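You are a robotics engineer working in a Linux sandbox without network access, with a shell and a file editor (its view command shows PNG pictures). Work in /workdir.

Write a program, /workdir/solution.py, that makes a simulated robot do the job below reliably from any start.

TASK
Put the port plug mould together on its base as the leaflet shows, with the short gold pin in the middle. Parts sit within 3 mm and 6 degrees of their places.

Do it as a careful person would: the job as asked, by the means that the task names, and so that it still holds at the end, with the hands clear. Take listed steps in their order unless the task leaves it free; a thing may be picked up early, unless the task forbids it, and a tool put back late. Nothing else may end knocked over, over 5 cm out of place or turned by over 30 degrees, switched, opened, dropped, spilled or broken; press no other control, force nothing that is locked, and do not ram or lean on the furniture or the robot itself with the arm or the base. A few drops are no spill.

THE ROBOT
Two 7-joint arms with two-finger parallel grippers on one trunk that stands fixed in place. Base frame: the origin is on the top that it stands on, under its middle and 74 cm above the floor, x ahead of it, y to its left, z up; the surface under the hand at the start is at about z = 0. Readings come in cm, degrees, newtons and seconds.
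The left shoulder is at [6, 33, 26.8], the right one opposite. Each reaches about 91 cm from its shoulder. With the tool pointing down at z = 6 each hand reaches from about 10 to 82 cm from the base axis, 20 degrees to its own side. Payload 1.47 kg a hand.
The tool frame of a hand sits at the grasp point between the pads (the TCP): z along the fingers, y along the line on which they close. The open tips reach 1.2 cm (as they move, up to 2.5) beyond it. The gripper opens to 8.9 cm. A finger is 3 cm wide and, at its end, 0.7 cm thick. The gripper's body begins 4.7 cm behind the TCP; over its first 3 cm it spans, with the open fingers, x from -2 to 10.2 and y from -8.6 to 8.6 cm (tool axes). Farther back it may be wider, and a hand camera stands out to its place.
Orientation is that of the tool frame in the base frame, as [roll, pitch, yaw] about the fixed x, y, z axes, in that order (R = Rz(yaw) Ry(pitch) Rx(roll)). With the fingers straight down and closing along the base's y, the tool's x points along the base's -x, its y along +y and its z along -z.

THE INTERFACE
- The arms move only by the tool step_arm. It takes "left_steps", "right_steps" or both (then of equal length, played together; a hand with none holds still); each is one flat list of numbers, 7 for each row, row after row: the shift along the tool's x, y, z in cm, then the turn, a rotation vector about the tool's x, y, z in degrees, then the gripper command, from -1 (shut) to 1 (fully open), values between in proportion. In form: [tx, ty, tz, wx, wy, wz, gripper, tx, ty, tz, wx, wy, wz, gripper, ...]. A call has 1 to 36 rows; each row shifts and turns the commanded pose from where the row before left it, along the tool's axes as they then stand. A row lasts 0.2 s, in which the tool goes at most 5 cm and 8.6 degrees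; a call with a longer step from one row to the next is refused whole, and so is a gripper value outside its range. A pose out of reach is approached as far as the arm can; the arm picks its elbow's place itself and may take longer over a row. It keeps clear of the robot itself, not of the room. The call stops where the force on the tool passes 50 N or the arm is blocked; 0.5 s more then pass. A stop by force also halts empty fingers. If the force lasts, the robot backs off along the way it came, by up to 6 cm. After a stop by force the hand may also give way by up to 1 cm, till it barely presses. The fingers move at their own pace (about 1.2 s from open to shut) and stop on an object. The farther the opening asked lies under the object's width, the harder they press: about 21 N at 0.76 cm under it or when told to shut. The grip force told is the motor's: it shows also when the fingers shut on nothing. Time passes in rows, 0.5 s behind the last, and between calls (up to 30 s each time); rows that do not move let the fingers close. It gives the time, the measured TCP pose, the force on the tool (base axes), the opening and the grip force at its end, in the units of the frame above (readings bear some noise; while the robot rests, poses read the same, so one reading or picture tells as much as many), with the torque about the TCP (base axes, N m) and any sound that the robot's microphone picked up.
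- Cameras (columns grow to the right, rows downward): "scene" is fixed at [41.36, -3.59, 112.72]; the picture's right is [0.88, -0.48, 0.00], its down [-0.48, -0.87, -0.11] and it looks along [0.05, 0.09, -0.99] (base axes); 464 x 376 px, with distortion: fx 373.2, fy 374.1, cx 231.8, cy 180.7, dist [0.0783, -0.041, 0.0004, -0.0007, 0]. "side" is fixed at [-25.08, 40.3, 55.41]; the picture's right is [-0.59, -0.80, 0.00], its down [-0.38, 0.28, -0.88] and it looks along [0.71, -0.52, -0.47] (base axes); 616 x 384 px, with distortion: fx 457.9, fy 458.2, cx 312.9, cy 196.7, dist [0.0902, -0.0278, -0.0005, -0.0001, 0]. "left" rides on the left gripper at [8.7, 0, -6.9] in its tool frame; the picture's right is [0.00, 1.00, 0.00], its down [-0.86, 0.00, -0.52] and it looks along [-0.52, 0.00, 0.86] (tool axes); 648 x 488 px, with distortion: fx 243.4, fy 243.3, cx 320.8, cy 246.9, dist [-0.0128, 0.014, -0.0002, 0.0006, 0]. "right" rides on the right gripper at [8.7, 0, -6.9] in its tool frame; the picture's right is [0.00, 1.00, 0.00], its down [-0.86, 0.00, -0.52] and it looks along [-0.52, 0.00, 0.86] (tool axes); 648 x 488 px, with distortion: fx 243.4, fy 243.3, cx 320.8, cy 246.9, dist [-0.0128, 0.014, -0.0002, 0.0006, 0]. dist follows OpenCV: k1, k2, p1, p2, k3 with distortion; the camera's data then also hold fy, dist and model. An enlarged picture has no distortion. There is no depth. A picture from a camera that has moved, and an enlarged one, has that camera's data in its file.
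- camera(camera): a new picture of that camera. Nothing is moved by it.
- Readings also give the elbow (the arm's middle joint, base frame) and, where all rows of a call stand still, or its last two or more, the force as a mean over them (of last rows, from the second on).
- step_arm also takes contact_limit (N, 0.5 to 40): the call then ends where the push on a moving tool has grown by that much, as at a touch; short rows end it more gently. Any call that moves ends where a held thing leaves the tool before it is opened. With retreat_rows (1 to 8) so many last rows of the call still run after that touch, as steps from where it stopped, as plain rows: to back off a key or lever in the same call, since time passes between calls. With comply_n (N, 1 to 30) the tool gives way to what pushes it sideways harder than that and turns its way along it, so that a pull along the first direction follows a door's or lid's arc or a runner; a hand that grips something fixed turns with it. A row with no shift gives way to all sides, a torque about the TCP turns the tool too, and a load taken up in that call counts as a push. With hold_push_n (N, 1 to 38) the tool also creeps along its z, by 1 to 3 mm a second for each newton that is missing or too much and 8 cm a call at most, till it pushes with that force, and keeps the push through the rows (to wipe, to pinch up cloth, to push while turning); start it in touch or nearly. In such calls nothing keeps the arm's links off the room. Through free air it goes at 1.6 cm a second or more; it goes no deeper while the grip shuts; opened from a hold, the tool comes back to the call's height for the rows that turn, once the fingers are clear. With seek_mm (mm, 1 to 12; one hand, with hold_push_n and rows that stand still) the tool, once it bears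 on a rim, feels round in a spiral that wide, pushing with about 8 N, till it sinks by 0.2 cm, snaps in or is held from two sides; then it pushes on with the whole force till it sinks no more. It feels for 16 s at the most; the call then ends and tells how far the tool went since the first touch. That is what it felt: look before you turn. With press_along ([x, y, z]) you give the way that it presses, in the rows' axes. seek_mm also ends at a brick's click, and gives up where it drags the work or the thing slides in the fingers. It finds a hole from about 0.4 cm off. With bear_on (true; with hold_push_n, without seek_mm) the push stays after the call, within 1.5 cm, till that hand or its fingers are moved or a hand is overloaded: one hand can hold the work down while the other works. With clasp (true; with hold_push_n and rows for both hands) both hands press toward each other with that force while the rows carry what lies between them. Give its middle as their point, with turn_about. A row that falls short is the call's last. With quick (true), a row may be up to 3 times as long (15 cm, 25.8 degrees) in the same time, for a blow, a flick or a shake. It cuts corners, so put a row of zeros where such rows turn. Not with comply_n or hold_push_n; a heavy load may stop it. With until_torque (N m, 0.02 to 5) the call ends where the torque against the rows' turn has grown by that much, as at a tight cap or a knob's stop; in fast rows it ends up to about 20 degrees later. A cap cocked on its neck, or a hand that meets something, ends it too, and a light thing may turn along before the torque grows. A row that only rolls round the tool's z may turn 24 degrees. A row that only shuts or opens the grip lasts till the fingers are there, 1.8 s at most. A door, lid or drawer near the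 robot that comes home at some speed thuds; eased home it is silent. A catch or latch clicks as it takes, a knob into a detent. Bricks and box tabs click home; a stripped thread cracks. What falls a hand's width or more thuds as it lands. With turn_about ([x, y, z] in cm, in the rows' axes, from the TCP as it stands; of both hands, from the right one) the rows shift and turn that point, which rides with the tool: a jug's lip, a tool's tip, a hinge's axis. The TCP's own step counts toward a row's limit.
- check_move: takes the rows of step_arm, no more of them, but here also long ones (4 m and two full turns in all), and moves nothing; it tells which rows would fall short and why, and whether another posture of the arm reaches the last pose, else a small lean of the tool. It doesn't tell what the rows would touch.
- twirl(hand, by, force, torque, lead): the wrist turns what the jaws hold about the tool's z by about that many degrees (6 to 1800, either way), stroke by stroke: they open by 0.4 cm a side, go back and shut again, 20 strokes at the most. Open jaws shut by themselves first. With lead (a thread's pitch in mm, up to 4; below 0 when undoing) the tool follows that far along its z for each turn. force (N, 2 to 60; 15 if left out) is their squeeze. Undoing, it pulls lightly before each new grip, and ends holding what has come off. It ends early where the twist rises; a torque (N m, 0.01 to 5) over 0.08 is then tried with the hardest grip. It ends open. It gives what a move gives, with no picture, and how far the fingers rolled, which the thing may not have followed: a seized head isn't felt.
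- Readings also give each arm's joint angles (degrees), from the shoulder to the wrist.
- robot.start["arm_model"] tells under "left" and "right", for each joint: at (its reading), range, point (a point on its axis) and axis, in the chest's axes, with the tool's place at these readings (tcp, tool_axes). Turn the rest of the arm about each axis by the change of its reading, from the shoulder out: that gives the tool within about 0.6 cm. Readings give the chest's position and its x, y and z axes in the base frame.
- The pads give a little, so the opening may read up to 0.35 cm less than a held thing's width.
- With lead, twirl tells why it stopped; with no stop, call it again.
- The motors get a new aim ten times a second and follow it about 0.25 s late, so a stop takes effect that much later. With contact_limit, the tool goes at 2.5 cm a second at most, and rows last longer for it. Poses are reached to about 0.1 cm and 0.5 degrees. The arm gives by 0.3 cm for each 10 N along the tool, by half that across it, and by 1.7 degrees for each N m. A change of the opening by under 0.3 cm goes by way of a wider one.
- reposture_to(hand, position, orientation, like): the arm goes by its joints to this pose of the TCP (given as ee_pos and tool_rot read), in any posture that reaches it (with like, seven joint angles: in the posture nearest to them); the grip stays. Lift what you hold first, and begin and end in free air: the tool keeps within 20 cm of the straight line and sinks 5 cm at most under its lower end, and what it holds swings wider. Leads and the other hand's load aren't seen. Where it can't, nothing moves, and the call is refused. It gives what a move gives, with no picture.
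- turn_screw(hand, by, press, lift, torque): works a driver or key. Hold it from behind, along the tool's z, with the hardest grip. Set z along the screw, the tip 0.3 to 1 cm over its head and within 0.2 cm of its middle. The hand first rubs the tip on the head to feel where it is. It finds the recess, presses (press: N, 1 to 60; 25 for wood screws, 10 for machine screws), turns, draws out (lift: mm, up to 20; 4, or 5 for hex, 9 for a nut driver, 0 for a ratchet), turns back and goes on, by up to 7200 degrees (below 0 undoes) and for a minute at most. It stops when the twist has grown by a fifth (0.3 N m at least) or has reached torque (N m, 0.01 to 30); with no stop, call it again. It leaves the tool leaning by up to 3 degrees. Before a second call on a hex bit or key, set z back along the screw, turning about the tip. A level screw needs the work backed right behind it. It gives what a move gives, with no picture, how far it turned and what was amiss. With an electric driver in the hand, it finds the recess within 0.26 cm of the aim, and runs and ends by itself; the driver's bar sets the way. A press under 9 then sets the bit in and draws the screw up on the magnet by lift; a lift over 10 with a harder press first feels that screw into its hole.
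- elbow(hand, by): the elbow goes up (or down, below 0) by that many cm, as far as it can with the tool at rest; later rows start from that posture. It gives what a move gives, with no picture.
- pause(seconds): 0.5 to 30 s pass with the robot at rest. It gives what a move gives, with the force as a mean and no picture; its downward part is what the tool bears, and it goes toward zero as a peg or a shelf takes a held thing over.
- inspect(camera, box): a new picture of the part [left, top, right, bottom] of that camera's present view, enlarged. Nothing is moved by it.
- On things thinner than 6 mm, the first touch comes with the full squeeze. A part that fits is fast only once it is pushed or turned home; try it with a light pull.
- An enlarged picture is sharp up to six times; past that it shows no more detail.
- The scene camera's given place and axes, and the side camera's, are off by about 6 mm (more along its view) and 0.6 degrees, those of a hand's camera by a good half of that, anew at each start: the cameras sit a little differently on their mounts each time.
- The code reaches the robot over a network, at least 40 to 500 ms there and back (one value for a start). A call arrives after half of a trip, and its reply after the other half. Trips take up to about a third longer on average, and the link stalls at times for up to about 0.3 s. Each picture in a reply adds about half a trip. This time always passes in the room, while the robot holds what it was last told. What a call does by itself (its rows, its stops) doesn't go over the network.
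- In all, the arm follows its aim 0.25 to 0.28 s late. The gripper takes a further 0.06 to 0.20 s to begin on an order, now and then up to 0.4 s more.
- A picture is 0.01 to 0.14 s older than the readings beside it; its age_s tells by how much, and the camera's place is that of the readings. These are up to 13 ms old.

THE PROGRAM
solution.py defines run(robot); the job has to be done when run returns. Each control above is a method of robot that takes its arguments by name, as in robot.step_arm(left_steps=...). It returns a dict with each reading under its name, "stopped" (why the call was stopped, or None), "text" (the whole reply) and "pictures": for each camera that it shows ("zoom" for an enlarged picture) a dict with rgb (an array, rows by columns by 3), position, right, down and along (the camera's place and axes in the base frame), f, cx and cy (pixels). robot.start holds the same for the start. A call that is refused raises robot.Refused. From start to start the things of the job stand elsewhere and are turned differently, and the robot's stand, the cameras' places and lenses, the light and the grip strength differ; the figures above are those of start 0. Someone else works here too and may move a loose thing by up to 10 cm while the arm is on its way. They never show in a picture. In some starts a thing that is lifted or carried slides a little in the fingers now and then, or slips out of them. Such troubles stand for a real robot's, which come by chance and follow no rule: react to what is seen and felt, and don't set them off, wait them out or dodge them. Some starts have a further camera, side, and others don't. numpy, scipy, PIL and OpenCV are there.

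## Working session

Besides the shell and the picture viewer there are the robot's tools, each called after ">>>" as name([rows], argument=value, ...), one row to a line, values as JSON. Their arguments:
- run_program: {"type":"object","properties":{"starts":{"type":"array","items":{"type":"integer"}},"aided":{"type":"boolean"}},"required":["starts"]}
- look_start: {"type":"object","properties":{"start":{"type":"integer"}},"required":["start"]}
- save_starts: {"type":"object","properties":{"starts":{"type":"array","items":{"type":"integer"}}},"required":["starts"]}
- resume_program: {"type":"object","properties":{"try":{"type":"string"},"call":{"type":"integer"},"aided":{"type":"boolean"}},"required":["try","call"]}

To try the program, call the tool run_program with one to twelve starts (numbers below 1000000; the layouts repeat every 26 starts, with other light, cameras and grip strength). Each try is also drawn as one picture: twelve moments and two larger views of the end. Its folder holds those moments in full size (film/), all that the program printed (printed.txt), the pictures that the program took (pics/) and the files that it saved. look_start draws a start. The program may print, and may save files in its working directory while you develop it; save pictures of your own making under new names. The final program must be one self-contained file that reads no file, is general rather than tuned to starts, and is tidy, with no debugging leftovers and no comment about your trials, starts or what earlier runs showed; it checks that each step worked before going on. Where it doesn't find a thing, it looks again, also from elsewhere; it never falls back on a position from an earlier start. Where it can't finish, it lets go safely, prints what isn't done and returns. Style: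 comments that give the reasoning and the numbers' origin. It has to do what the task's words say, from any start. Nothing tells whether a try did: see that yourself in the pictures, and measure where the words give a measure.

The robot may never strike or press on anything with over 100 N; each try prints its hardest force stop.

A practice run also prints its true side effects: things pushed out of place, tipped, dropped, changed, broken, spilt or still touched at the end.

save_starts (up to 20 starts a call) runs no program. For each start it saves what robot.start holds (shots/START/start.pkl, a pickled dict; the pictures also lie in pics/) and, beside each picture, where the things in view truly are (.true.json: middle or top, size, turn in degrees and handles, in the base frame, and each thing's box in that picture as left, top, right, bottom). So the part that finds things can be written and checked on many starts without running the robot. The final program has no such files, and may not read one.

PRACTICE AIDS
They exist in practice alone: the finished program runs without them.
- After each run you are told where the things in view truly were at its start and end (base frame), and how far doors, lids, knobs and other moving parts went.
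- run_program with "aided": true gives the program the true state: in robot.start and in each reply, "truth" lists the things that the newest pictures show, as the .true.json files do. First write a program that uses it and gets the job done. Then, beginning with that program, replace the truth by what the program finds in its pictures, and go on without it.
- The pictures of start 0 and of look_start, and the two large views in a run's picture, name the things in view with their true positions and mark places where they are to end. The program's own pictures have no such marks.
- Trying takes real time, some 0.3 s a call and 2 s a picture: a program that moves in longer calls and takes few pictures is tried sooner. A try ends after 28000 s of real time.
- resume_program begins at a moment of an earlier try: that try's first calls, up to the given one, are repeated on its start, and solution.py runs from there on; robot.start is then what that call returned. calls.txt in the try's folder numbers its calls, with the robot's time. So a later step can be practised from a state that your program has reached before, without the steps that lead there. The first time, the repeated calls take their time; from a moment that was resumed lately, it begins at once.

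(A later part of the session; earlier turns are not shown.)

>>> run_program(starts=[27,28,29,30,31,33,35,36,42,44,46,50])

```text
start 27: the program crashed; ended at 325 s after 255 calls; force stops 0; side effects: md retainer is still touched; picture: runs/015_start27/film.png
truly, at the start (base frame, cm): ejector plate middle [3.1, -15.6, 0.6], turned -77.0 degrees; retainer plate middle [4.0, 13.5, 0.5], turned -16.0 degrees; core plate middle [25.0, 16.1, 0.9], turned 2.0 degrees; cavity plate middle [17.8, -12.1, 1.1], turned 132.0 degrees; cover plate middle [16.9, 3.3, 0.6], turned -11.0 degrees; sprue puller middle [66.8, 13.0, 5.4], turned -3.0 degrees; spacer block middle [64.3, 27.8, 2.3], turned -154.0 degrees; ejector pin middle [62.3, 13.2, 6.0], turned -3.0 degrees; return spring middle [71.8, -0.5, 1.2], turned 176.0 degrees; core insert middle [40.1, 10.3, 1.0], turned 38.0 degrees; spacer block middle [74.2, -12.6, 2.3], turned -179.0 degrees; ejector pin middle [71.3, 12.8, 6.0], turned -3.0 degrees; return spring middle [52.7, -6.1, 1.2], turned -15.0 degrees; core insert middle [39.3, -14.9, 1.0], turned 143.0 degrees; sprue bush middle [47.0, 16.5, 2.3], turned -84.0 degrees; locating ring middle [58.8, -12.7, 0.6], turned -28.0 degrees
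truly, at the end (base frame, cm): ejector plate middle [40.5, -0.5, 2.2], turned 1.0 degrees; retainer plate middle [46.9, 16.0, 44.5], turned -78.0 degrees; core plate middle [25.0, 16.1, 0.9], turned 2.0 degrees; cavity plate middle [17.8, -12.1, 1.1], turned 132.0 degrees; cover plate middle [16.9, 3.3, 0.6], turned -11.0 degrees; sprue puller middle [40.5, -0.5, 5.2], turned -30.0 degrees; spacer block middle [64.3, 27.8, 2.3], turned -154.0 degrees; ejector pin middle [38.5, -0.5, 5.8], turned -29.0 degrees; return spring middle [71.8, -0.5, 1.2], turned 176.0 degrees; core insert middle [40.1, 10.3, 1.0], turned 38.0 degrees; spacer block middle [74.2, -12.6, 2.3], turned -179.0 degrees; ejector pin middle [42.5, -0.5, 5.8], turned -29.0 degrees; return spring middle [52.7, -6.1, 1.2], turned -15.0 degrees; core insert middle [39.3, -14.9, 1.0], turned 143.0 degrees; sprue bush middle [47.0, 16.5, 2.3], turned -84.0 degrees; locating ring middle [58.8, -12.7, 0.6], turned -28.0 degrees
Traceback (most recent call last):
  File "solution.py", line 1271, in swing
    self.now = self.robot.reposture_to(
               ~~~~~~~~~~~~~~~~~~~~~~~^
  File "solution.py", line 2038, in call
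    try: r=f(**k)
           ~^^^^^
Refused: it found no way there; nothing moved

During handling of the above exception, another exception occurred:

Traceback (most recent call last):
  File "solution.py", line 2016, in run
    job.do(step)
    ~~~~~~^^^^^^
  File "solution.py", line 1991, in do
    if self.advance(step):
       ~~~~~~~~~~~~^^^^^^
  File "solution.py", line 1948, in advance
    self.set_down(self.visit(self.hand, None, [move.down.pose], self.hold) or move.down)
    ~~~~~~~~~~~~~^^^^^^^^^^^^^^^^^^^^^^^^^^^^^^^^^^^^^^^^^^^^^^^^^^^^^^^^^^^^^^^^^^^^^^^
  File "solution.py", line 1771, in set_down
    self.travel(hand, visit.posture)
    ~~~~~~~~~~~^^^^^^^^^^^^^^^^^^^^^
  File "solution.py", line 1350, in travel
    stop = self.rig.swing(hand, via)
  File "solution.py", line 2057, in _s
    n=_N[0]; stop=_swing(s,hand,goal); T=s.tool(hand)
                  ~~~~~~^^^^^^^^^^^^^
  File "solution.py", line 1276, in swing
    return self.swing(hand, goal, min(3 * count, 8))
           ~~~~~~~~~~^^^^^^^^^^^^^^^^^^^^^^^^^^^^^^^
TypeError: _s() takes 3 positional arguments but 4 were given

start 28: the program crashed; ended at 443 s after 390 calls; force stops 0; side effects: md spring is still touched; picture: runs/015_start28/film.png
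truly, at the start (base frame, cm): ejector plate middle [15.1, 3.7, 0.6], turned -86.0 degrees; retainer plate middle [10.1, -10.5, 0.5], turned -107.0 degrees; core plate middle [37.5, 13.9, 0.9], turned 22.0 degrees; cavity plate middle [45.0, -15.6, 1.1], turned -162.0 degrees; cover plate middle [27.7, 2.4, 0.6], turned 7.0 degrees; sprue puller middle [70.5, 14.4, 5.4], turned 10.0 degrees; spacer block middle [51.2, 15.9, 2.3], turned 154.0 degrees; ejector pin middle [66.1, 13.6, 6.0], turned 10.0 degrees; return spring middle [83.2, -8.6, 1.2], turned 155.0 degrees; core insert middle [69.0, 5.9, 1.0], turned -159.0 degrees; spacer block middle [64.3, -1.4, 2.3], turned -98.0 degrees; ejector pin middle [74.9, 15.2, 6.0], turned 10.0 degrees; return spring middle [56.4, -12.5, 1.2], turned -46.0 degrees; core insert middle [63.0, 6.2, 1.0], turned 128.0 degrees; sprue bush middle [73.2, -6.3, 2.3], turned 162.0 degrees; locating ring middle [62.8, -8.8, 0.6], turned -161.0 degrees
truly, at the end (base frame, cm): ejector plate middle [50.5, -0.5, 2.2], turned -180.0 degrees; retainer plate middle [50.5, -0.5, 3.3], turned 0.0 degrees; core plate middle [37.5, 13.9, 0.9], turned 22.0 degrees; cavity plate middle [45.0, -15.6, 1.1], turned -162.0 degrees; cover plate middle [27.7, 2.4, 0.6], turned 7.0 degrees; sprue puller middle [50.5, -0.6, 5.2], turned 30.0 degrees; spacer block middle [51.2, 15.9, 2.3], turned 154.0 degrees; ejector pin middle [48.6, -0.6, 5.8], turned -15.0 degrees; return spring middle [83.3, -8.6, 15.6], turned 155.0 degrees; core insert middle [69.0, 5.9, 1.0], turned -159.0 degrees; spacer block middle [64.3, -1.4, 2.3], turned -98.0 degrees; ejector pin middle [52.5, -0.5, 5.8], turned 15.0 degrees; return spring middle [46.8, -0.5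, 5.0], turned -45.0 degrees; core insert middle [63.0, 6.2, 1.0], turned 128.0 degrees; sprue bush middle [73.2, -6.3, 2.3], turned 162.0 degrees; locating ring middle [62.8, -8.8, 0.6], turned -161.0 degrees
setback gold pin the ejector pin has turned up in a new place
Traceback (most recent call last):
  File "solution.py", line 1271, in swing
    self.now = self.robot.reposture_to(
               ~~~~~~~~~~~~~~~~~~~~~~~^
  File "solution.py", line 2038, in call
    try: r=f(**k)
           ~^^^^^
Refused: it found no way there; nothing moved

During handling of the above exception, another exception occurred:

Traceback (most recent call last):
  File "solution.py", line 2016, in run
    job.do(step)
    ~~~~~~^^^^^^
  File "solution.py", line 1991, in do
    if self.advance(step):
       ~~~~~~~~~~~~^^^^^^
  File "solution.py", line 1932, in advance
    self.seat(step, visit)
    ~~~~~~~~~^^^^^^^^^^^^^
  File "solution.py", line 1833, in seat
    self.travel(self.hand, visit.posture)
    ~~~~~~~~~~~^^^^^^^^^^^^^^^^^^^^^^^^^^
  File "solution.py", line 1350, in travel
    stop = self.rig.swing(hand, via)
  File "solution.py", line 2057, in _s
    n=_N[0]; stop=_swing(s,hand,goal); T=s.tool(hand)
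                  ~~~~~~^^^^^^^^^^^^^
  File "solution.py", line 1276, in swing
    return self.swing(hand, goal, min(3 * count, 8))
           ~~~~~~~~~~^^^^^^^^^^^^^^^^^^^^^^^^^^^^^^^
TypeError: _s() takes 3 positional arguments but 4 were given

start 29: the program crashed; ended at 730 s after 542 calls; force stops 0; side effects: md cavity is still touched; picture: runs/015_start29/film.png
truly, at the start (base frame, cm): ejector plate middle [62.8, 15.2, 0.6], turned 21.0 degrees; retainer plate middle [63.5, -15.7, 0.5], turned -169.0 degrees; core plate middle [81.6, -17.2, 0.9], turned 175.0 degrees; cavity plate middle [88.8, 11.1, 1.1], turned 64.0 degrees; cover plate middle [70.8, 4.2, 0.6], turned 172.0 degrees; sprue puller middle [25.0, -14.8, 5.4], turned -167.0 degrees; spacer block middle [41.1, -13.2, 2.3], turned -111.0 degrees; ejector pin middle [29.4, -13.8, 6.0], turned -167.0 degrees; return spring middle [35.9, 1.1, 1.2], turned -103.0 degrees; core insert middle [38.3, 10.6, 1.0], turned 64.0 degrees; spacer block middle [20.4, 3.9, 2.3], turned 105.0 degrees; ejector pin middle [20.6, -15.8, 6.0], turned -167.0 degrees; return spring middle [4.1, 9.9, 1.2], turned -143.0 degrees; core insert middle [54.0, 12.2, 1.0], turned -64.0 degrees; sprue bush middle [38.8, -7.5, 2.3], turned -14.0 degrees; locating ring middle [16.1, -7.1, 0.6], turned 0.0 degrees
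truly, at the end (base frame, cm): ejector plate middle [49.5, 0.5, 2.2], turned 0.0 degrees; retainer plate middle [49.5, 0.5, 3.3], turned -180.0 degrees; core plate middle [49.5, 0.5, 7.1], turned 180.0 degrees; cavity plate middle [79.1, 17.8, 15.5], turned 45.0 degrees; cover plate middle [70.8, 4.2, 0.6], turned 172.0 degrees; sprue puller middle [49.5, 0.5, 5.2], turned -135.0 degrees; spacer block middle [55.7, 0.5, 3.9], turned 180.0 degrees; ejector pin middle [51.5, 0.5, 5.8], turned -135.0 degrees; return spring middle [53.2, 0.6, 5.0], turned 108.0 degrees; core insert middle [51.6, 0.5, 8.2], turned 65.0 degrees; spacer block middle [43.4, 0.5, 3.9], turned 0.0 degrees; ejector pin middle [47.5, 0.5, 5.8], turned -135.0 degrees; core insert middle [47.6, 0.5, 8.2], turned -65.0 degrees; sprue bush middle [38.8, -7.5, 2.3], turned -14.0 degrees; locating ring middle [16.1, -7.1, 0.6], turned 0.0 degrees
Traceback (most recent call last):
  File "solution.py", line 1271, in swing
    self.now = self.robot.reposture_to(
               ~~~~~~~~~~~~~~~~~~~~~~~^
  File "solution.py", line 2038, in call
    try: r=f(**k)
           ~^^^^^
Refused: it found no way there; nothing moved

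During handling of the above exception, another exception occurred:

Traceback (most recent call last):
  File "solution.py", line 2016, in run
    job.do(step)
    ~~~~~~^^^^^^
  File "solution.py", line 1991, in do
    if self.advance(step):
       ~~~~~~~~~~~~^^^^^^
  File "solution.py", line 1932, in advance
    self.seat(step, visit)
    ~~~~~~~~~^^^^^^^^^^^^^
  File "solution.py", line 1833, in seat
    self.travel(self.hand, visit.posture)
    ~~~~~~~~~~~^^^^^^^^^^^^^^^^^^^^^^^^^^
  File "solution.py", line 1350, in travel
    stop = self.rig.swing(hand, via)
  File "solution.py", line 2057, in _s
    n=_N[0]; stop=_swing(s,hand,goal); T=s.tool(hand)
                  ~~~~~~^^^^^^^^^^^^^
  File "solution.py", line 1276, in swing
    return self.swing(hand, goal, min(3 * count, 8))
           ~~~~~~~~~~^^^^^^^^^^^^^^^^^^^^^^^^^^^^^^^
TypeError: _s() takes 3 positional arguments but 4 were given

start 30: the program ran to its end; ended at 1084 s after 577 calls; force stops 0; side effects: none; picture: runs/015_start30/film.png
truly, at the start (base frame, cm): ejector plate middle [0.1, 21.0, 0.6], turned -84.0 degrees; retainer plate middle [10.4, 13.4, 0.5], turned -82.0 degrees; core plate middle [24.4, 11.1, 0.9], turned -172.0 degrees; cavity plate middle [4.9, -16.0, 1.1], turned -72.0 degrees; cover plate middle [16.7, 0.1, 0.6], turned -173.0 degrees; sprue puller middle [56.3, 13.7, 5.4], turned -19.0 degrees; spacer block middle [35.6, -13.8, 2.3], turned 151.0 degrees; ejector pin middle [52.0, 15.2, 6.0], turned -19.0 degrees; return spring middle [48.1, -12.0, 1.2], turned -129.0 degrees; core insert middle [42.7, -15.3, 1.0], turned 88.0 degrees; spacer block middle [74.2, 26.5, 2.3], turned 161.0 degrees; ejector pin middle [60.5, 12.3, 6.0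], turned -19.0 degrees; return spring middle [75.9, -4.9, 1.2], turned -155.0 degrees; core insert middle [60.2, -21.1, 1.0], turned -106.0 degrees; sprue bush middle [48.1, -19.8, 2.3], turned 149.0 degrees; locating ring middle [86.5, 9.6, 0.6], turned 137.0 degrees
truly, at the end (base frame, cm): ejector plate middle [40.5, -0.5, 2.2], turned 0.0 degrees; retainer plate middle [40.5, -0.5, 3.3], turned 180.0 degrees; core plate middle [40.5, -0.5, 7.1], turned 180.0 degrees; cavity plate middle [4.9, -16.0, 1.1], turned -72.0 degrees; cover plate middle [16.7, 0.1, 0.6], turned -173.0 degrees; sprue puller middle [40.5, -0.5, 5.2], turned -45.0 degrees; spacer block middle [34.4, -0.4, 3.9], turned -180.0 degrees; ejector pin middle [38.5, -0.5, 5.8], turned -45.0 degrees; return spring middle [36.8, -0.5, 5.0], turned -112.0 degrees; core insert middle [42.7, -15.3, 1.0], turned 88.0 degrees; spacer block middle [46.7, -0.5, 3.9], turned -180.0 degrees; ejector pin middle [42.5, -0.5, 5.8], turned -46.0 degrees; return spring middle [44.3, -0.5, 5.0], turned -171.0 degrees; core insert middle [60.3, -21.1, 1.0], turned -106.0 degrees; sprue bush middle [48.1, -19.8, 2.3], turned 149.0 degrees; locating ring middle [86.5, 9.6, 0.6], turned 137.0 degrees
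setback ejector plate the cover plate has turned up in a new place
setback core insert no way to take up the core insert
setback core insert no way to take up the core insert
setback core insert no way to take up the core insert
setback core insert no way to take up the core insert
setback core insert no way to take up the core insert
setback core insert no way to take up the core insert
Stopped: no way to take up the core insert. Not fitted: core insert, core insert, cavity plate, cover plate, sprue bush, locating ring.

start 31: the program ran to its end; ended at 435 s after 644 calls; force stops 0; side effects: none; picture: runs/015_start31/film.png
truly, at the start (base frame, cm): ejector plate middle [69.2, 5.4, 0.6], turned 161.0 degrees; retainer plate middle [66.0, -6.0, 0.5], turned 96.0 degrees; core plate middle [68.7, -16.3, 0.9], turned -177.0 degrees; cavity plate middle [68.8, 25.2, 1.1], turned -74.0 degrees; cover plate middle [49.4, 18.9, 0.6], turned -161.0 degrees; sprue puller middle [34.2, -12.8, 5.4], turned 163.0 degrees; spacer block middle [31.1, 0.5, 2.3], turned 91.0 degrees; ejector pin middle [38.6, -14.0, 6.0], turned 163.0 degrees; return spring middle [15.2, -11.0, 1.2], turned -160.0 degrees; core insert middle [50.0, 7.6, 1.0], turned 157.0 degrees; spacer block middle [46.2, -9.5, 2.3], turned -160.0 degrees; ejector pin middle [29.9, -11.5, 6.0], turned 163.0 degrees; return spring middle [4.4, -6.7, 1.2], turned 56.0 degrees; core insert middle [45.6, -17.9, 1.0], turned -56.0 degrees; sprue bush middle [7.8, -18.8, 2.3], turned -68.0 degrees; locating ring middle [11.4, 13.9, 0.6], turned 75.0 degrees
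truly, at the end (base frame, cm): ejector plate middle [69.2, 5.4, 0.6], turned 161.0 degrees; retainer plate middle [66.0, -6.0, 0.5], turned 96.0 degrees; core plate middle [68.7, -16.3, 0.9], turned -177.0 degrees; cavity plate middle [68.8, 25.2, 1.1], turned -74.0 degrees; cover plate middle [49.4, 18.9, 0.6], turned -161.0 degrees; sprue puller middle [34.2, -12.8, 5.4], turned 163.0 degrees; spacer block middle [31.1, 0.5, 2.3], turned 91.0 degrees; ejector pin middle [38.6, -14.0, 6.0], turned 163.0 degrees; return spring middle [15.2, -11.0, 1.2], turned -160.0 degrees; core insert middle [50.0, 7.6, 1.0], turned 157.0 degrees; spacer block middle [46.2, -9.5, 2.3], turned -160.0 degrees; ejector pin middle [29.9, -11.5, 6.0], turned 163.0 degrees; return spring middle [4.4, -6.7, 1.2], turned 56.0 degrees; core insert middle [45.6, -17.9, 1.0], turned -56.0 degrees; sprue bush middle [7.8, -18.8, 2.3], turned -68.0 degrees; locating ring middle [11.4, 13.9, 0.6], turned 75.0 degrees
setback ejector plate the ejector plate is not to be found
Stopped: the ejector plate is not to be found. Not fitted: ejector plate, gold pin, ejector pin, ejector pin, retainer plate, spring, spring, spacer block, spacer block, core plate, core insert, core insert, cavity plate, cover plate, sprue bush, locating ring.

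start 33: the program crashed; ended at 291 s after 270 calls; force stops 0; side effects: md retainer is still touched; picture: runs/015_start33/film.png
truly, at the start (base frame, cm): ejector plate middle [12.8, -14.0, 0.6], turned 63.0 degrees; retainer plate middle [14.0, 3.5, 0.5], turned 114.0 degrees; core plate middle [28.4, 13.4, 0.9], turned 158.0 degrees; cavity plate middle [29.2, -20.3, 1.1], turned 57.0 degrees; cover plate middle [28.6, 1.7, 0.6], turned 6.0 degrees; sprue puller middle [73.5, 9.9, 5.4], turned -35.0 degrees; spacer block middle [54.0, -11.9, 2.3], turned 142.0 degrees; ejector pin middle [69.8, 12.4, 6.0], turned -35.0 degrees; return spring middle [71.4, -11.0, 1.2], turned -38.0 degrees; core insert middle [67.9, -1.4, 1.0], turned 92.0 degrees; spacer block middle [46.4, 16.1, 2.3], turned 135.0 degrees; ejector pin middle [77.2, 7.3, 6.0], turned -35.0 degrees; return spring middle [84.8, -2.4, 1.2], turned -28.0 degrees; core insert middle [76.6, -11.0, 1.0], turned 125.0 degrees; sprue bush middle [56.3, 6.1, 2.3], turned -160.0 degrees; locating ring middle [60.5, -25.2, 0.6], turned -65.0 degrees
truly, at the end (base frame, cm): ejector plate middle [50.5, -0.5, 2.2], turned 180.0 degrees; retainer plate middle [26.1, -6.6, 17.6], turned -91.0 degrees; core plate middle [28.4, 13.4, 0.9], turned 158.0 degrees; cavity plate middle [29.2, -20.3, 1.1], turned 57.0 degrees; cover plate middle [28.6, 1.7, 0.6], turned 6.0 degrees; sprue puller middle [50.6, -0.5, 5.2], turned -16.0 degrees; spacer block middle [54.0, -11.9, 2.3], turned 142.0 degrees; ejector pin middle [48.6, -0.6, 5.8], turned -61.0 degrees; return spring middle [71.4, -11.0, 1.2], turned -38.0 degrees; core insert middle [67.9, -1.4, 1.0], turned 92.0 degrees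; spacer block middle [46.4, 16.1, 2.3], turned 135.0 degrees; ejector pin middle [52.6, -0.6, 5.8], turned -16.0 degrees; return spring middle [84.8, -2.4, 1.2], turned -28.0 degrees; core insert middle [76.6, -11.0, 1.0], turned 125.0 degrees; sprue bush middle [56.3, 6.1, 2.3], turned -160.0 degrees; locating ring middle [60.5, -25.2, 0.6], turned -65.0 degrees
Traceback (most recent call last):
  File "solution.py", line 1271, in swing
    self.now = self.robot.reposture_to(
               ~~~~~~~~~~~~~~~~~~~~~~~^
  File "solution.py", line 2038, in call
    try: r=f(**k)
           ~^^^^^
Refused: it found no way there; nothing moved

During handling of the above exception, another exception occurred:

Traceback (most recent call last):
  File "solution.py", line 2016, in run
    job.do(step)
    ~~~~~~^^^^^^
  File "solution.py", line 1991, in do
    if self.advance(step):
       ~~~~~~~~~~~~^^^^^^
  File "solution.py", line 1948, in advance
    self.set_down(self.visit(self.hand, None, [move.down.pose], self.hold) or move.down)
    ~~~~~~~~~~~~~^^^^^^^^^^^^^^^^^^^^^^^^^^^^^^^^^^^^^^^^^^^^^^^^^^^^^^^^^^^^^^^^^^^^^^^
  File "solution.py", line 1771, in set_down
    self.travel(hand, visit.posture)
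    ~~~~~~~~~~~^^^^^^^^^^^^^^^^^^^^^
  File "solution.py", line 1350, in travel
    stop = self.rig.swing(hand, via)
  File "solution.py", line 2057, in _s
    n=_N[0]; stop=_swing(s,hand,goal); T=s.tool(hand)
                  ~~~~~~^^^^^^^^^^^^^
  File "solution.py", line 1276, in swing
    return self.swing(hand, goal, min(3 * count, 8))
           ~~~~~~~~~~^^^^^^^^^^^^^^^^^^^^^^^^^^^^^^^
TypeError: _s() takes 3 positional arguments but 4 were given

start 35: the program ran to its end; ended at 703 s after 566 calls; force stops 0; side effects: none; picture: runs/015_start35/film.png
truly, at the start (base frame, cm): ejector plate middle [79.7, 0.7, 0.6], turned 121.0 degrees; retainer plate middle [69.0, -13.2, 0.5], turned 90.0 degrees; core plate middle [38.9, -12.4, 0.9], turned -166.0 degrees; cavity plate middle [47.9, 14.2, 1.1], turned 11.0 degrees; cover plate middle [60.1, 1.4, 0.6], turned 17.0 degrees; sprue puller middle [21.2, -12.1, 5.4], turned 178.0 degrees; spacer block middle [18.3, 28.3, 2.3], turned 134.0 degrees; ejector pin middle [25.7, -12.3, 6.0], turned 178.0 degrees; return spring middle [7.4, 2.6, 1.2], turned -78.0 degrees; core insert middle [4.6, 13.1, 1.0], turned -53.0 degrees; spacer block middle [12.5, -19.8, 2.3], turned -42.0 degrees; ejector pin middle [16.7, -12.0, 6.0], turned 178.0 degrees; return spring middle [3.3, -6.8, 1.2], turned 22.0 degrees; core insert middle [22.2, -4.9, 1.0], turned -111.0 degrees; sprue bush middle [18.4, 0.5, 2.3], turned 46.0 degrees; locating ring middle [3.8, -20.8, 0.6], turned -2.0 degrees
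truly, at the end (base frame, cm): ejector plate middle [39.5, 0.5, 2.2], turned 180.0 degrees; retainer plate middle [39.6, -5.6, 1.6], turned 2.0 degrees; core plate middle [38.9, -12.5, 0.9], turned -166.0 degrees; cavity plate middle [47.9, 14.2, 1.1], turned 11.0 degrees; cover plate middle [60.1, 1.4, 0.6], turned 17.0 degrees; sprue puller middle [41.1, 9.5, 0.5], turned 97.0 degrees; spacer block middle [18.3, 28.3, 2.3], turned 134.0 degrees; ejector pin middle [44.4, 5.8, 1.9], turned 143.0 degrees; return spring middle [7.4, 2.6, 1.2], turned -78.0 degrees; core insert middle [4.6, 13.1, 1.0], turned -53.0 degrees; spacer block middle [12.5, -19.8, 2.3], turned -42.0 degrees; ejector pin middle [40.2, 2.7, 3.2], turned 129.0 degrees; return spring middle [3.3, -6.8, 1.2], turned 22.0 degrees; core insert middle [22.2, -4.9, 1.0], turned -111.0 degrees; sprue bush middle [18.4, 0.5, 2.3], turned 46.0 degrees; locating ring middle [3.8, -20.8, 0.6], turned -2.0 degrees
setback retainer plate stopped (right hand): the held thing left the tool; the commanded pose is now the measured one
setback retainer plate the retainer plate is not to be found
Stopped: the retainer plate is not to be found. Not fitted: retainer plate, spring, spring, spacer block, spacer block, core plate, core insert, core insert, cavity plate, cover plate, sprue bush, locating ring.

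start 36: the program crashed; ended at 335 s after 236 calls; force stops 0; side effects: md retainer is still touched; picture: runs/015_start36/film.png
truly, at the start (base frame, cm): ejector plate middle [78.1, -22.2, 0.6], turned -49.0 degrees; retainer plate middle [81.9, 7.1, 0.5], turned 159.0 degrees; core plate middle [51.4, -9.5, 0.9], turned 11.0 degrees; cavity plate middle [76.2, 17.1, 1.1], turned 170.0 degrees; cover plate middle [71.1, -0.5, 0.6], turned -96.0 degrees; sprue puller middle [27.5, -11.5, 5.4], turned -180.0 degrees; spacer block middle [55.7, 21.4, 2.3], turned -150.0 degrees; ejector pin middle [32.0, -11.5, 6.0], turned -180.0 degrees; return spring middle [52.1, 13.5, 1.2], turned -48.0 degrees; core insert middle [19.2, 9.8, 1.0], turned -38.0 degrees; spacer block middle [22.0, -1.1, 2.3], turned -135.0 degrees; ejector pin middle [23.0, -11.5, 6.0], turned -180.0 degrees; return spring middle [23.6, 7.8, 1.2], turned 12.0 degrees; core insert middle [36.0, 5.1, 1.0], turned 9.0 degrees; sprue bush middle [31.2, 14.9, 2.3], turned -167.0 degrees; locating ring middle [38.8, -13.8, 0.6], turned -67.0 degrees
truly, at the end (base frame, cm): ejector plate middle [49.5, 0.5, 2.2], turned -180.0 degrees; retainer plate middle [73.7, 3.1, 27.8], turned 154.0 degrees; core plate middle [51.4, -9.5, 0.9], turned 11.0 degrees; cavity plate middle [76.2, 17.1, 1.1], turned 170.0 degrees; cover plate middle [71.1, -0.5, 0.6], turned -96.0 degrees; sprue puller middle [49.6, 0.6, 5.2], turned -135.0 degrees; spacer block middle [55.7, 21.4, 2.3], turned -150.0 degrees; ejector pin middle [51.6, 0.5, 5.8], turned -165.0 degrees; return spring middle [52.1, 13.5, 1.2], turned -48.0 degrees; core insert middle [19.2, 9.8, 1.0], turned -38.0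 degrees; spacer block middle [22.0, -1.1, 2.3], turned -135.0 degrees; ejector pin middle [47.6, 0.6, 5.8], turned -150.0 degrees; return spring middle [23.6, 7.8, 1.2], turned 12.0 degrees; core insert middle [36.0, 5.1, 1.0], turned 9.0 degrees; sprue bush middle [31.2, 14.9, 2.3], turned -167.0 degrees; locating ring middle [38.8, -13.8, 0.6], turned -67.0 degrees
Traceback (most recent call last):
  File "solution.py", line 1271, in swing
    self.now = self.robot.reposture_to(
               ~~~~~~~~~~~~~~~~~~~~~~~^
  File "solution.py", line 2038, in call
    try: r=f(**k)
           ~^^^^^
Refused: it found no way there; nothing moved

During handling of the above exception, another exception occurred:

Traceback (most recent call last):
  File "solution.py", line 2016, in run
    job.do(step)
    ~~~~~~^^^^^^
  File "solution.py", line 1991, in do
    if self.advance(step):
       ~~~~~~~~~~~~^^^^^^
  File "solution.py", line 1948, in advance
    self.set_down(self.visit(self.hand, None, [move.down.pose], self.hold) or move.down)
    ~~~~~~~~~~~~~^^^^^^^^^^^^^^^^^^^^^^^^^^^^^^^^^^^^^^^^^^^^^^^^^^^^^^^^^^^^^^^^^^^^^^^
  File "solution.py", line 1771, in set_down
    self.travel(hand, visit.posture)
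    ~~~~~~~~~~~^^^^^^^^^^^^^^^^^^^^^
  File "solution.py", line 1350, in travel
    stop = self.rig.swing(hand, via)
  File "solution.py", line 2057, in _s
    n=_N[0]; stop=_swing(s,hand,goal); T=s.tool(hand)
                  ~~~~~~^^^^^^^^^^^^^
  File "solution.py", line 1276, in swing
    return self.swing(hand, goal, min(3 * count, 8))
           ~~~~~~~~~~^^^^^^^^^^^^^^^^^^^^^^^^^^^^^^^
TypeError: _s() takes 3 positional arguments but 4 were given

start 42: the program ran to its end; ended at 1008 s after 693 calls; force stops 0; side effects: none; picture: runs/015_start42/film.png
truly, at the start (base frame, cm): ejector plate middle [71.0, 25.7, 0.6], turned -61.0 degrees; retainer plate middle [61.3, 49.0, 0.5], turned 82.0 degrees; core plate middle [54.7, 15.8, 0.9], turned -127.0 degrees; cavity plate middle [46.6, 37.3, 1.1], turned 159.0 degrees; cover plate middle [33.3, 28.5, 0.6], turned -162.0 degrees; sprue puller middle [31.1, -0.5, 5.4], turned -150.0 degrees; spacer block middle [8.1, -21.9, 2.3], turned -170.0 degrees; ejector pin middle [35.0, 1.7, 6.0], turned -150.0 degrees; return spring middle [28.4, -15.2, 1.2], turned 122.0 degrees; core insert middle [25.1, 5.3, 1.0], turned -116.0 degrees; spacer block middle [-6.3, -9.4, 2.3], turned -112.0 degrees; ejector pin middle [27.2, -2.8, 6.0], turned -150.0 degrees; return spring middle [21.6, 8.7, 1.2], turned 144.0 degrees; core insert middle [16.2, 5.1, 1.0], turned -158.0 degrees; sprue bush middle [43.4, 6.9, 2.3], turned 82.0 degrees; locating ring middle [20.4, -13.4, 0.6], turned 64.0 degrees
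truly, at the end (base frame, cm): ejector plate middle [34.7, 14.1, 2.2], turned -135.0 degrees; retainer plate middle [34.7, 14.1, 3.3], turned 45.0 degrees; core plate middle [34.6, 14.1, 7.1], turned -135.0 degrees; cavity plate middle [34.6, 14.1, 9.1], turned -135.0 degrees; cover plate middle [34.7, 14.1, 10.8], turned -135.0 degrees; sprue puller middle [34.7, 14.0, 5.2], turned -135.0 degrees; spacer block middle [30.3, 9.8, 3.9], turned -135.0 degrees; ejector pin middle [36.1, 15.5, 5.8], turned 30.0 degrees; return spring middle [37.3, 16.7, 5.0], turned 152.0 degrees; core insert middle [33.2, 12.7, 8.2], turned -146.0 degrees; spacer block middle [39.1, 18.6, 3.9], turned 45.0 degrees; ejector pin middle [33.3, 12.7, 5.8], turned -120.0 degrees; core insert middle [36.1, 15.6, 8.2], turned -173.0 degrees; sprue bush middle [34.6, 14.1, 10.3], turned 82.0 degrees; locating ring middle [34.7, 14.0, 12.0], turned 94.0 degrees
The mould is put together.

start 44: the program ran to its end; ended at 1011 s after 867 calls; force stops 0; side effects: none; picture: runs/015_start44/film.png
truly, at the start (base frame, cm): ejector plate middle [59.4, 43.4, 0.6], turned -104.0 degrees; retainer plate middle [73.5, 27.8, 0.5], turned -26.0 degrees; core plate middle [53.6, 16.0, 0.9], turned -144.0 degrees; cavity plate middle [38.5, 40.5, 1.1], turned 121.0 degrees; cover plate middle [50.6, 29.8, 0.6], turned -141.0 degrees; sprue puller middle [26.5, -5.7, 5.4], turned -163.0 degrees; spacer block middle [34.8, 30.5, 2.3], turned -118.0 degrees; ejector pin middle [30.8, -4.4, 6.0], turned -163.0 degrees; return spring middle [13.0, -21.7, 1.2], turned -73.0 degrees; core insert middle [45.0, 20.6, 1.0], turned -134.0 degrees; spacer block middle [2.7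, -13.4, 2.3], turned 59.0 degrees; ejector pin middle [22.2, -7.0, 6.0], turned -163.0 degrees; return spring middle [30.9, 24.0, 1.2], turned 107.0 degrees; core insert middle [6.2, -4.1, 1.0], turned 155.0 degrees; sprue bush middle [26.2, 14.6, 2.3], turned 158.0 degrees; locating ring middle [31.7, -23.1, 0.6], turned 7.0 degrees
truly, at the end (base frame, cm): ejector plate middle [34.7, 14.2, 2.2], turned -135.0 degrees; retainer plate middle [34.7, 14.1, 3.3], turned 45.0 degrees; core plate middle [34.7, 14.2, 7.1], turned -135.0 degrees; cavity plate middle [34.7, 14.1, 9.1], turned 45.0 degrees; cover plate middle [34.6, 14.1, 10.8], turned -135.0 degrees; sprue puller middle [34.7, 14.2, 5.2], turned -135.0 degrees; spacer block middle [30.3, 9.8, 3.9], turned -135.0 degrees; ejector pin middle [36.1, 15.6, 5.8], turned -134.0 degrees; return spring middle [32.1, 11.6, 5.0], turned -43.0 degrees; spacer block middle [39.1, 18.5, 3.9], turned -135.0 degrees; ejector pin middle [33.2, 12.7, 5.8], turned -120.0 degrees; return spring middle [37.3, 16.8, 5.0], turned 92.0 degrees; core insert middle [33.3, 12.8, 8.2], turned -116.0 degrees; sprue bush middle [34.7, 14.1, 10.3], turned 158.0 degrees; locating ring middle [34.7, 14.1, 12.0], turned 36.0 degrees
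setback spring the spring doesn't go in
setback spacer block the spacer block is not where it was
The mould is put together.

start 46: the simulator could not run this start; take another

start 50: the program ran to its end; ended at 921 s after 690 calls; force stops 0; side effects: none; picture: runs/015_start50/film.png
truly, at the start (base frame, cm): ejector plate middle [60.0, 48.3, 0.6], turned -113.0 degrees; retainer plate middle [71.2, 27.8, 0.5], turned -51.0 degrees; core plate middle [61.3, 17.3, 0.9], turned -140.0 degrees; cavity plate middle [41.9, 44.1, 1.1], turned 65.0 degrees; cover plate middle [51.5, 24.8, 0.6], turned 74.0 degrees; sprue puller middle [22.8, -4.2, 5.4], turned -135.0 degrees; spacer block middle [32.3, -17.4, 2.3], turned 4.0 degrees; ejector pin middle [26.0, -1.0, 6.0], turned -135.0 degrees; return spring middle [-7.8, 6.4, 1.2], turned 168.0 degrees; core insert middle [47.1, 7.7, 1.0], turned -16.0 degrees; spacer block middle [20.3, 3.2, 2.3], turned 14.0 degrees; ejector pin middle [19.7, -7.4, 6.0], turned -135.0 degrees; return spring middle [39.8, 5.1, 1.2], turned 4.0 degrees; core insert middle [40.2, -0.9, 1.0], turned 92.0 degrees; sprue bush middle [10.0, -2.5, 2.3], turned 32.0 degrees; locating ring middle [22.2, 19.7, 0.6], turned -99.0 degrees
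truly, at the end (base frame, cm): ejector plate middle [34.7, 14.2, 2.2], turned -135.0 degrees; retainer plate middle [34.7, 14.1, 3.3], turned -135.0 degrees; core plate middle [34.7, 14.1, 7.1], turned -135.0 degrees; cavity plate middle [34.7, 14.1, 9.1], turned 45.0 degrees; cover plate middle [34.7, 14.1, 10.8], turned 45.0 degrees; sprue puller middle [34.7, 14.1, 5.2], turned -105.0 degrees; spacer block middle [39.1, 18.5, 3.9], turned 45.0 degrees; ejector pin middle [36.1, 15.6, 5.8], turned -105.0 degrees; return spring middle [32.1, 11.6, 5.0], turned 63.0 degrees; core insert middle [36.1, 15.5, 8.2], turned -16.0 degrees; spacer block middle [30.3, 9.8, 3.9], turned 45.0 degrees; ejector pin middle [33.3, 12.7, 5.8], turned -75.0 degrees; return spring middle [37.2, 16.7, 5.0], turned -175.0 degrees; core insert middle [33.3, 12.7, 8.2], turned 107.0 degrees; sprue bush middle [34.7, 14.0, 10.3], turned 78.0 degrees; locating ring middle [34.6, 14.0, 12.0], turned -99.0 degrees
setback ejector plate the ejector plate is not where it was
setback spring no way for the left arm
setback spacer block stopped in row 5 (left hand): the held thing left the tool; the commanded pose is now the measured o
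The mould is put together.
```

```bash
cd /workdir; sort -k2 -n tmp/mon.txt | tail -3; for s in 27 28 29 33 36; do echo == $s; grep -v "\] fit" runs/015_start$s/log.txt | tail -6 | cut -c1-260; done
```

```text
nohup: failed to run command 'setsid': No such file or directory
== 27
[249 t319 c36] gripped retainer plate 5.59 27.2 [-0.05  0.   -0.01]
[250 t320 c36] rows r n4  (4.37,13.39,4.60 yaw164.0 lean45.0) off [-0.01  0.02 -0.1 ] [ 0.34 -0.1   0.02] F [-0.3, 0.1, -0.2] w 5.59 q [  72   21    3  129   64   50 -140] 
[251 t322 c36] rows r n9  (4.30,13.40,17.33 yaw164.1 lean45.0) off [-0.08  0.03 -0.05] [ 0.34 -0.1   0.12] F [0.0, -0.2, -2.1] w 5.59 q [  71    4    3  129   54   60 -124] 
[253 t324 c36] hold [ 0.   -0.   -0.01] [-0.08 -0.09  0.21] 1.00 
[254 t325 c36] swing r x1 (45.46,15.22,46.24 yaw137.1 lean60.3) off [ 0.06 -0.1   0.06] q [  53   -4   -5  109   50   25 -108] dq [ 9  0 -8  0  0  0  0] F [0.3, 0.3, -1.4] w 5.59 
[255 t325 c36] REFUSED reposture_to it found no way there; nothing moved
== 28
[385 t437 c37] rows r n1  (82.21,-9.68,3.21 yaw-134.9 lean32.1) off [ 0.04 -0.01  0.04] [ 0.09 -0.02  0.11] F [0.9, 0.2, 0.1] w 1.55 q [ 16  66  -2  56  33  33 126] 
[385 t437 c37] gripped spring 1.55 26.8 [0.03 0.   0.04]
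[386 t439 c37] rows r n6  (82.21,-9.69,6.02 yaw-134.8 lean32.1) off [ 0.04 -0.02  0.01] [ 0.09 -0.02  0.21] F [0.6, -0.1, 0.5] w 1.55 q [ 16  63  -3  58  33  35 127] 
[387 t442 c37] rows r n8  (82.26,-9.64,17.67 yaw-134.9 lean32.1) off [ 0.09  0.03 -0.  ] [ 0.09 -0.02  0.11] F [-0.1, -0.2, -0.3] w 1.55 q [ 17  54  -6  54  30  46 133] 
[389 t443 c37] hold [-0.02 -0.01 -0.01] [-0.   -0.25  0.01] 0.89 
[390 t443 c37] REFUSED reposture_to it found no way there; nothing moved
== 29
[537 t724 c38] rows l n1  (78.74,17.44,2.91 yaw-135.3 lean30.0) off [-0.04 -0.01  0.06] [-0.06 -0.06  0.06] F [0.4, -0.1, -0.7] w 5.6 q [ 19  62  -1  61 -35  48 -95] 
[537 t724 c38] gripped cavity plate 5.6 27.8 [-0.03  0.    0.08]
[538 t726 c38] rows l n7  (78.77,17.45,5.90 yaw-135.3 lean29.9) off [-0.01  0.    0.03] [-0.07  0.07  0.11] F [0.3, -0.4, -4.6] w 5.6 q [ 19  59  -1  61 -34  51 -97] 
[539 t728 c38] rows l n8  (78.80,17.44,17.39 yaw-135.3 lean29.9) off [ 0.02 -0.01  0.04] [-0.13  0.01  0.06] F [0.0, 0.0, -3.1] w 5.6 q [  18   51    1   57  -32   62 -103] 
[541 t730 c38] hold [-0.02  0.03  0.02] [-0.06 -0.02 -0.03] 0.98 
[542 t730 c38] REFUSED reposture_to it found no way there; nothing moved
== 33
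[264 t281 c29] rows l n4  (14.14,3.27,4.70 yaw114.1 lean45.1) off [-0.01  0.05 -0.03] [0.02 0.2  0.12] F [-0.3, -0.5, -0.9] w 5.62 q [   5   69   76  117  -42   99 -132] 
[265 t284 c29] rows l n9  (14.15,3.31,17.39 yaw114.1 lean45.1) off [ 0.    0.09 -0.02] [0.02 0.2  0.12] F [-0.3, -0.2, -0.4] w 5.62 q [   1   61   91  113  -30  110 -131] 
[267 t285 c29] hold [-0.01  0.02  0.01] [-0.01 -0.07 -0.04] 0.99 
[268 t288 c29] swing l x1 (37.04,-5.07,30.61 yaw-143.9 lean5.2) off [ 0.06 -0.05 -0.01] q [-13  13  73  98 -16  82 -81] dq [ 1  0 -2  0  0  0  0] F [0.5, -0.1, -1.6] w 5.62 
[269 t291 c29] swing l x1 (25.15,-7.32,19.71 yaw-107.1 lean25.0) off [0.05 0.01 0.01] q [ 62 -16   4 148 -14  24 -27] dq [-1  0  1  0  1  0 -1] F [-0.2, 0.1, -1.7] w 5.62 
[270 t291 c29] REFUSED reposture_to it found no way there; nothing moved
== 36
[230 t326 c21] rows l n1  (81.79,7.11,2.83 yaw-20.9 lean29.8) off [-0.03  0.04 -0.04] [-0.02  0.18 -0.07] F [1.2, 0.8, -0.7] w 5.57 q [19 66  0 60  2 25 -4] 
[230 t326 c21] gripped retainer plate 5.57 23.8 [ 0.07  0.   -0.02]
[231 t328 c21] rows l n4  (81.75,7.09,4.62 yaw-20.9 lean29.7) off [-0.07  0.02 -0.07] [ 0.09  0.24 -0.02] F [-0.6, 0.1, -0.6] w 5.57 q [19 64  0 61  2 26 -4] 
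[232 t331 c21] rows l n9  (81.72,7.06,17.27 yaw-20.9 lean29.9) off [-0.1  -0.01 -0.1 ] [-0.06  0.09 -0.07] F [-0.6, 0.5, -0.8] w 5.57 q [19 53  0 59  2 38 -3] 
[234 t332 c21] hold [-0.    0.02  0.01] [ 0.01  0.34 -0.01] 0.96 
[236 t335 c21] REFUSED reposture_to it found no way there; nothing moved
```

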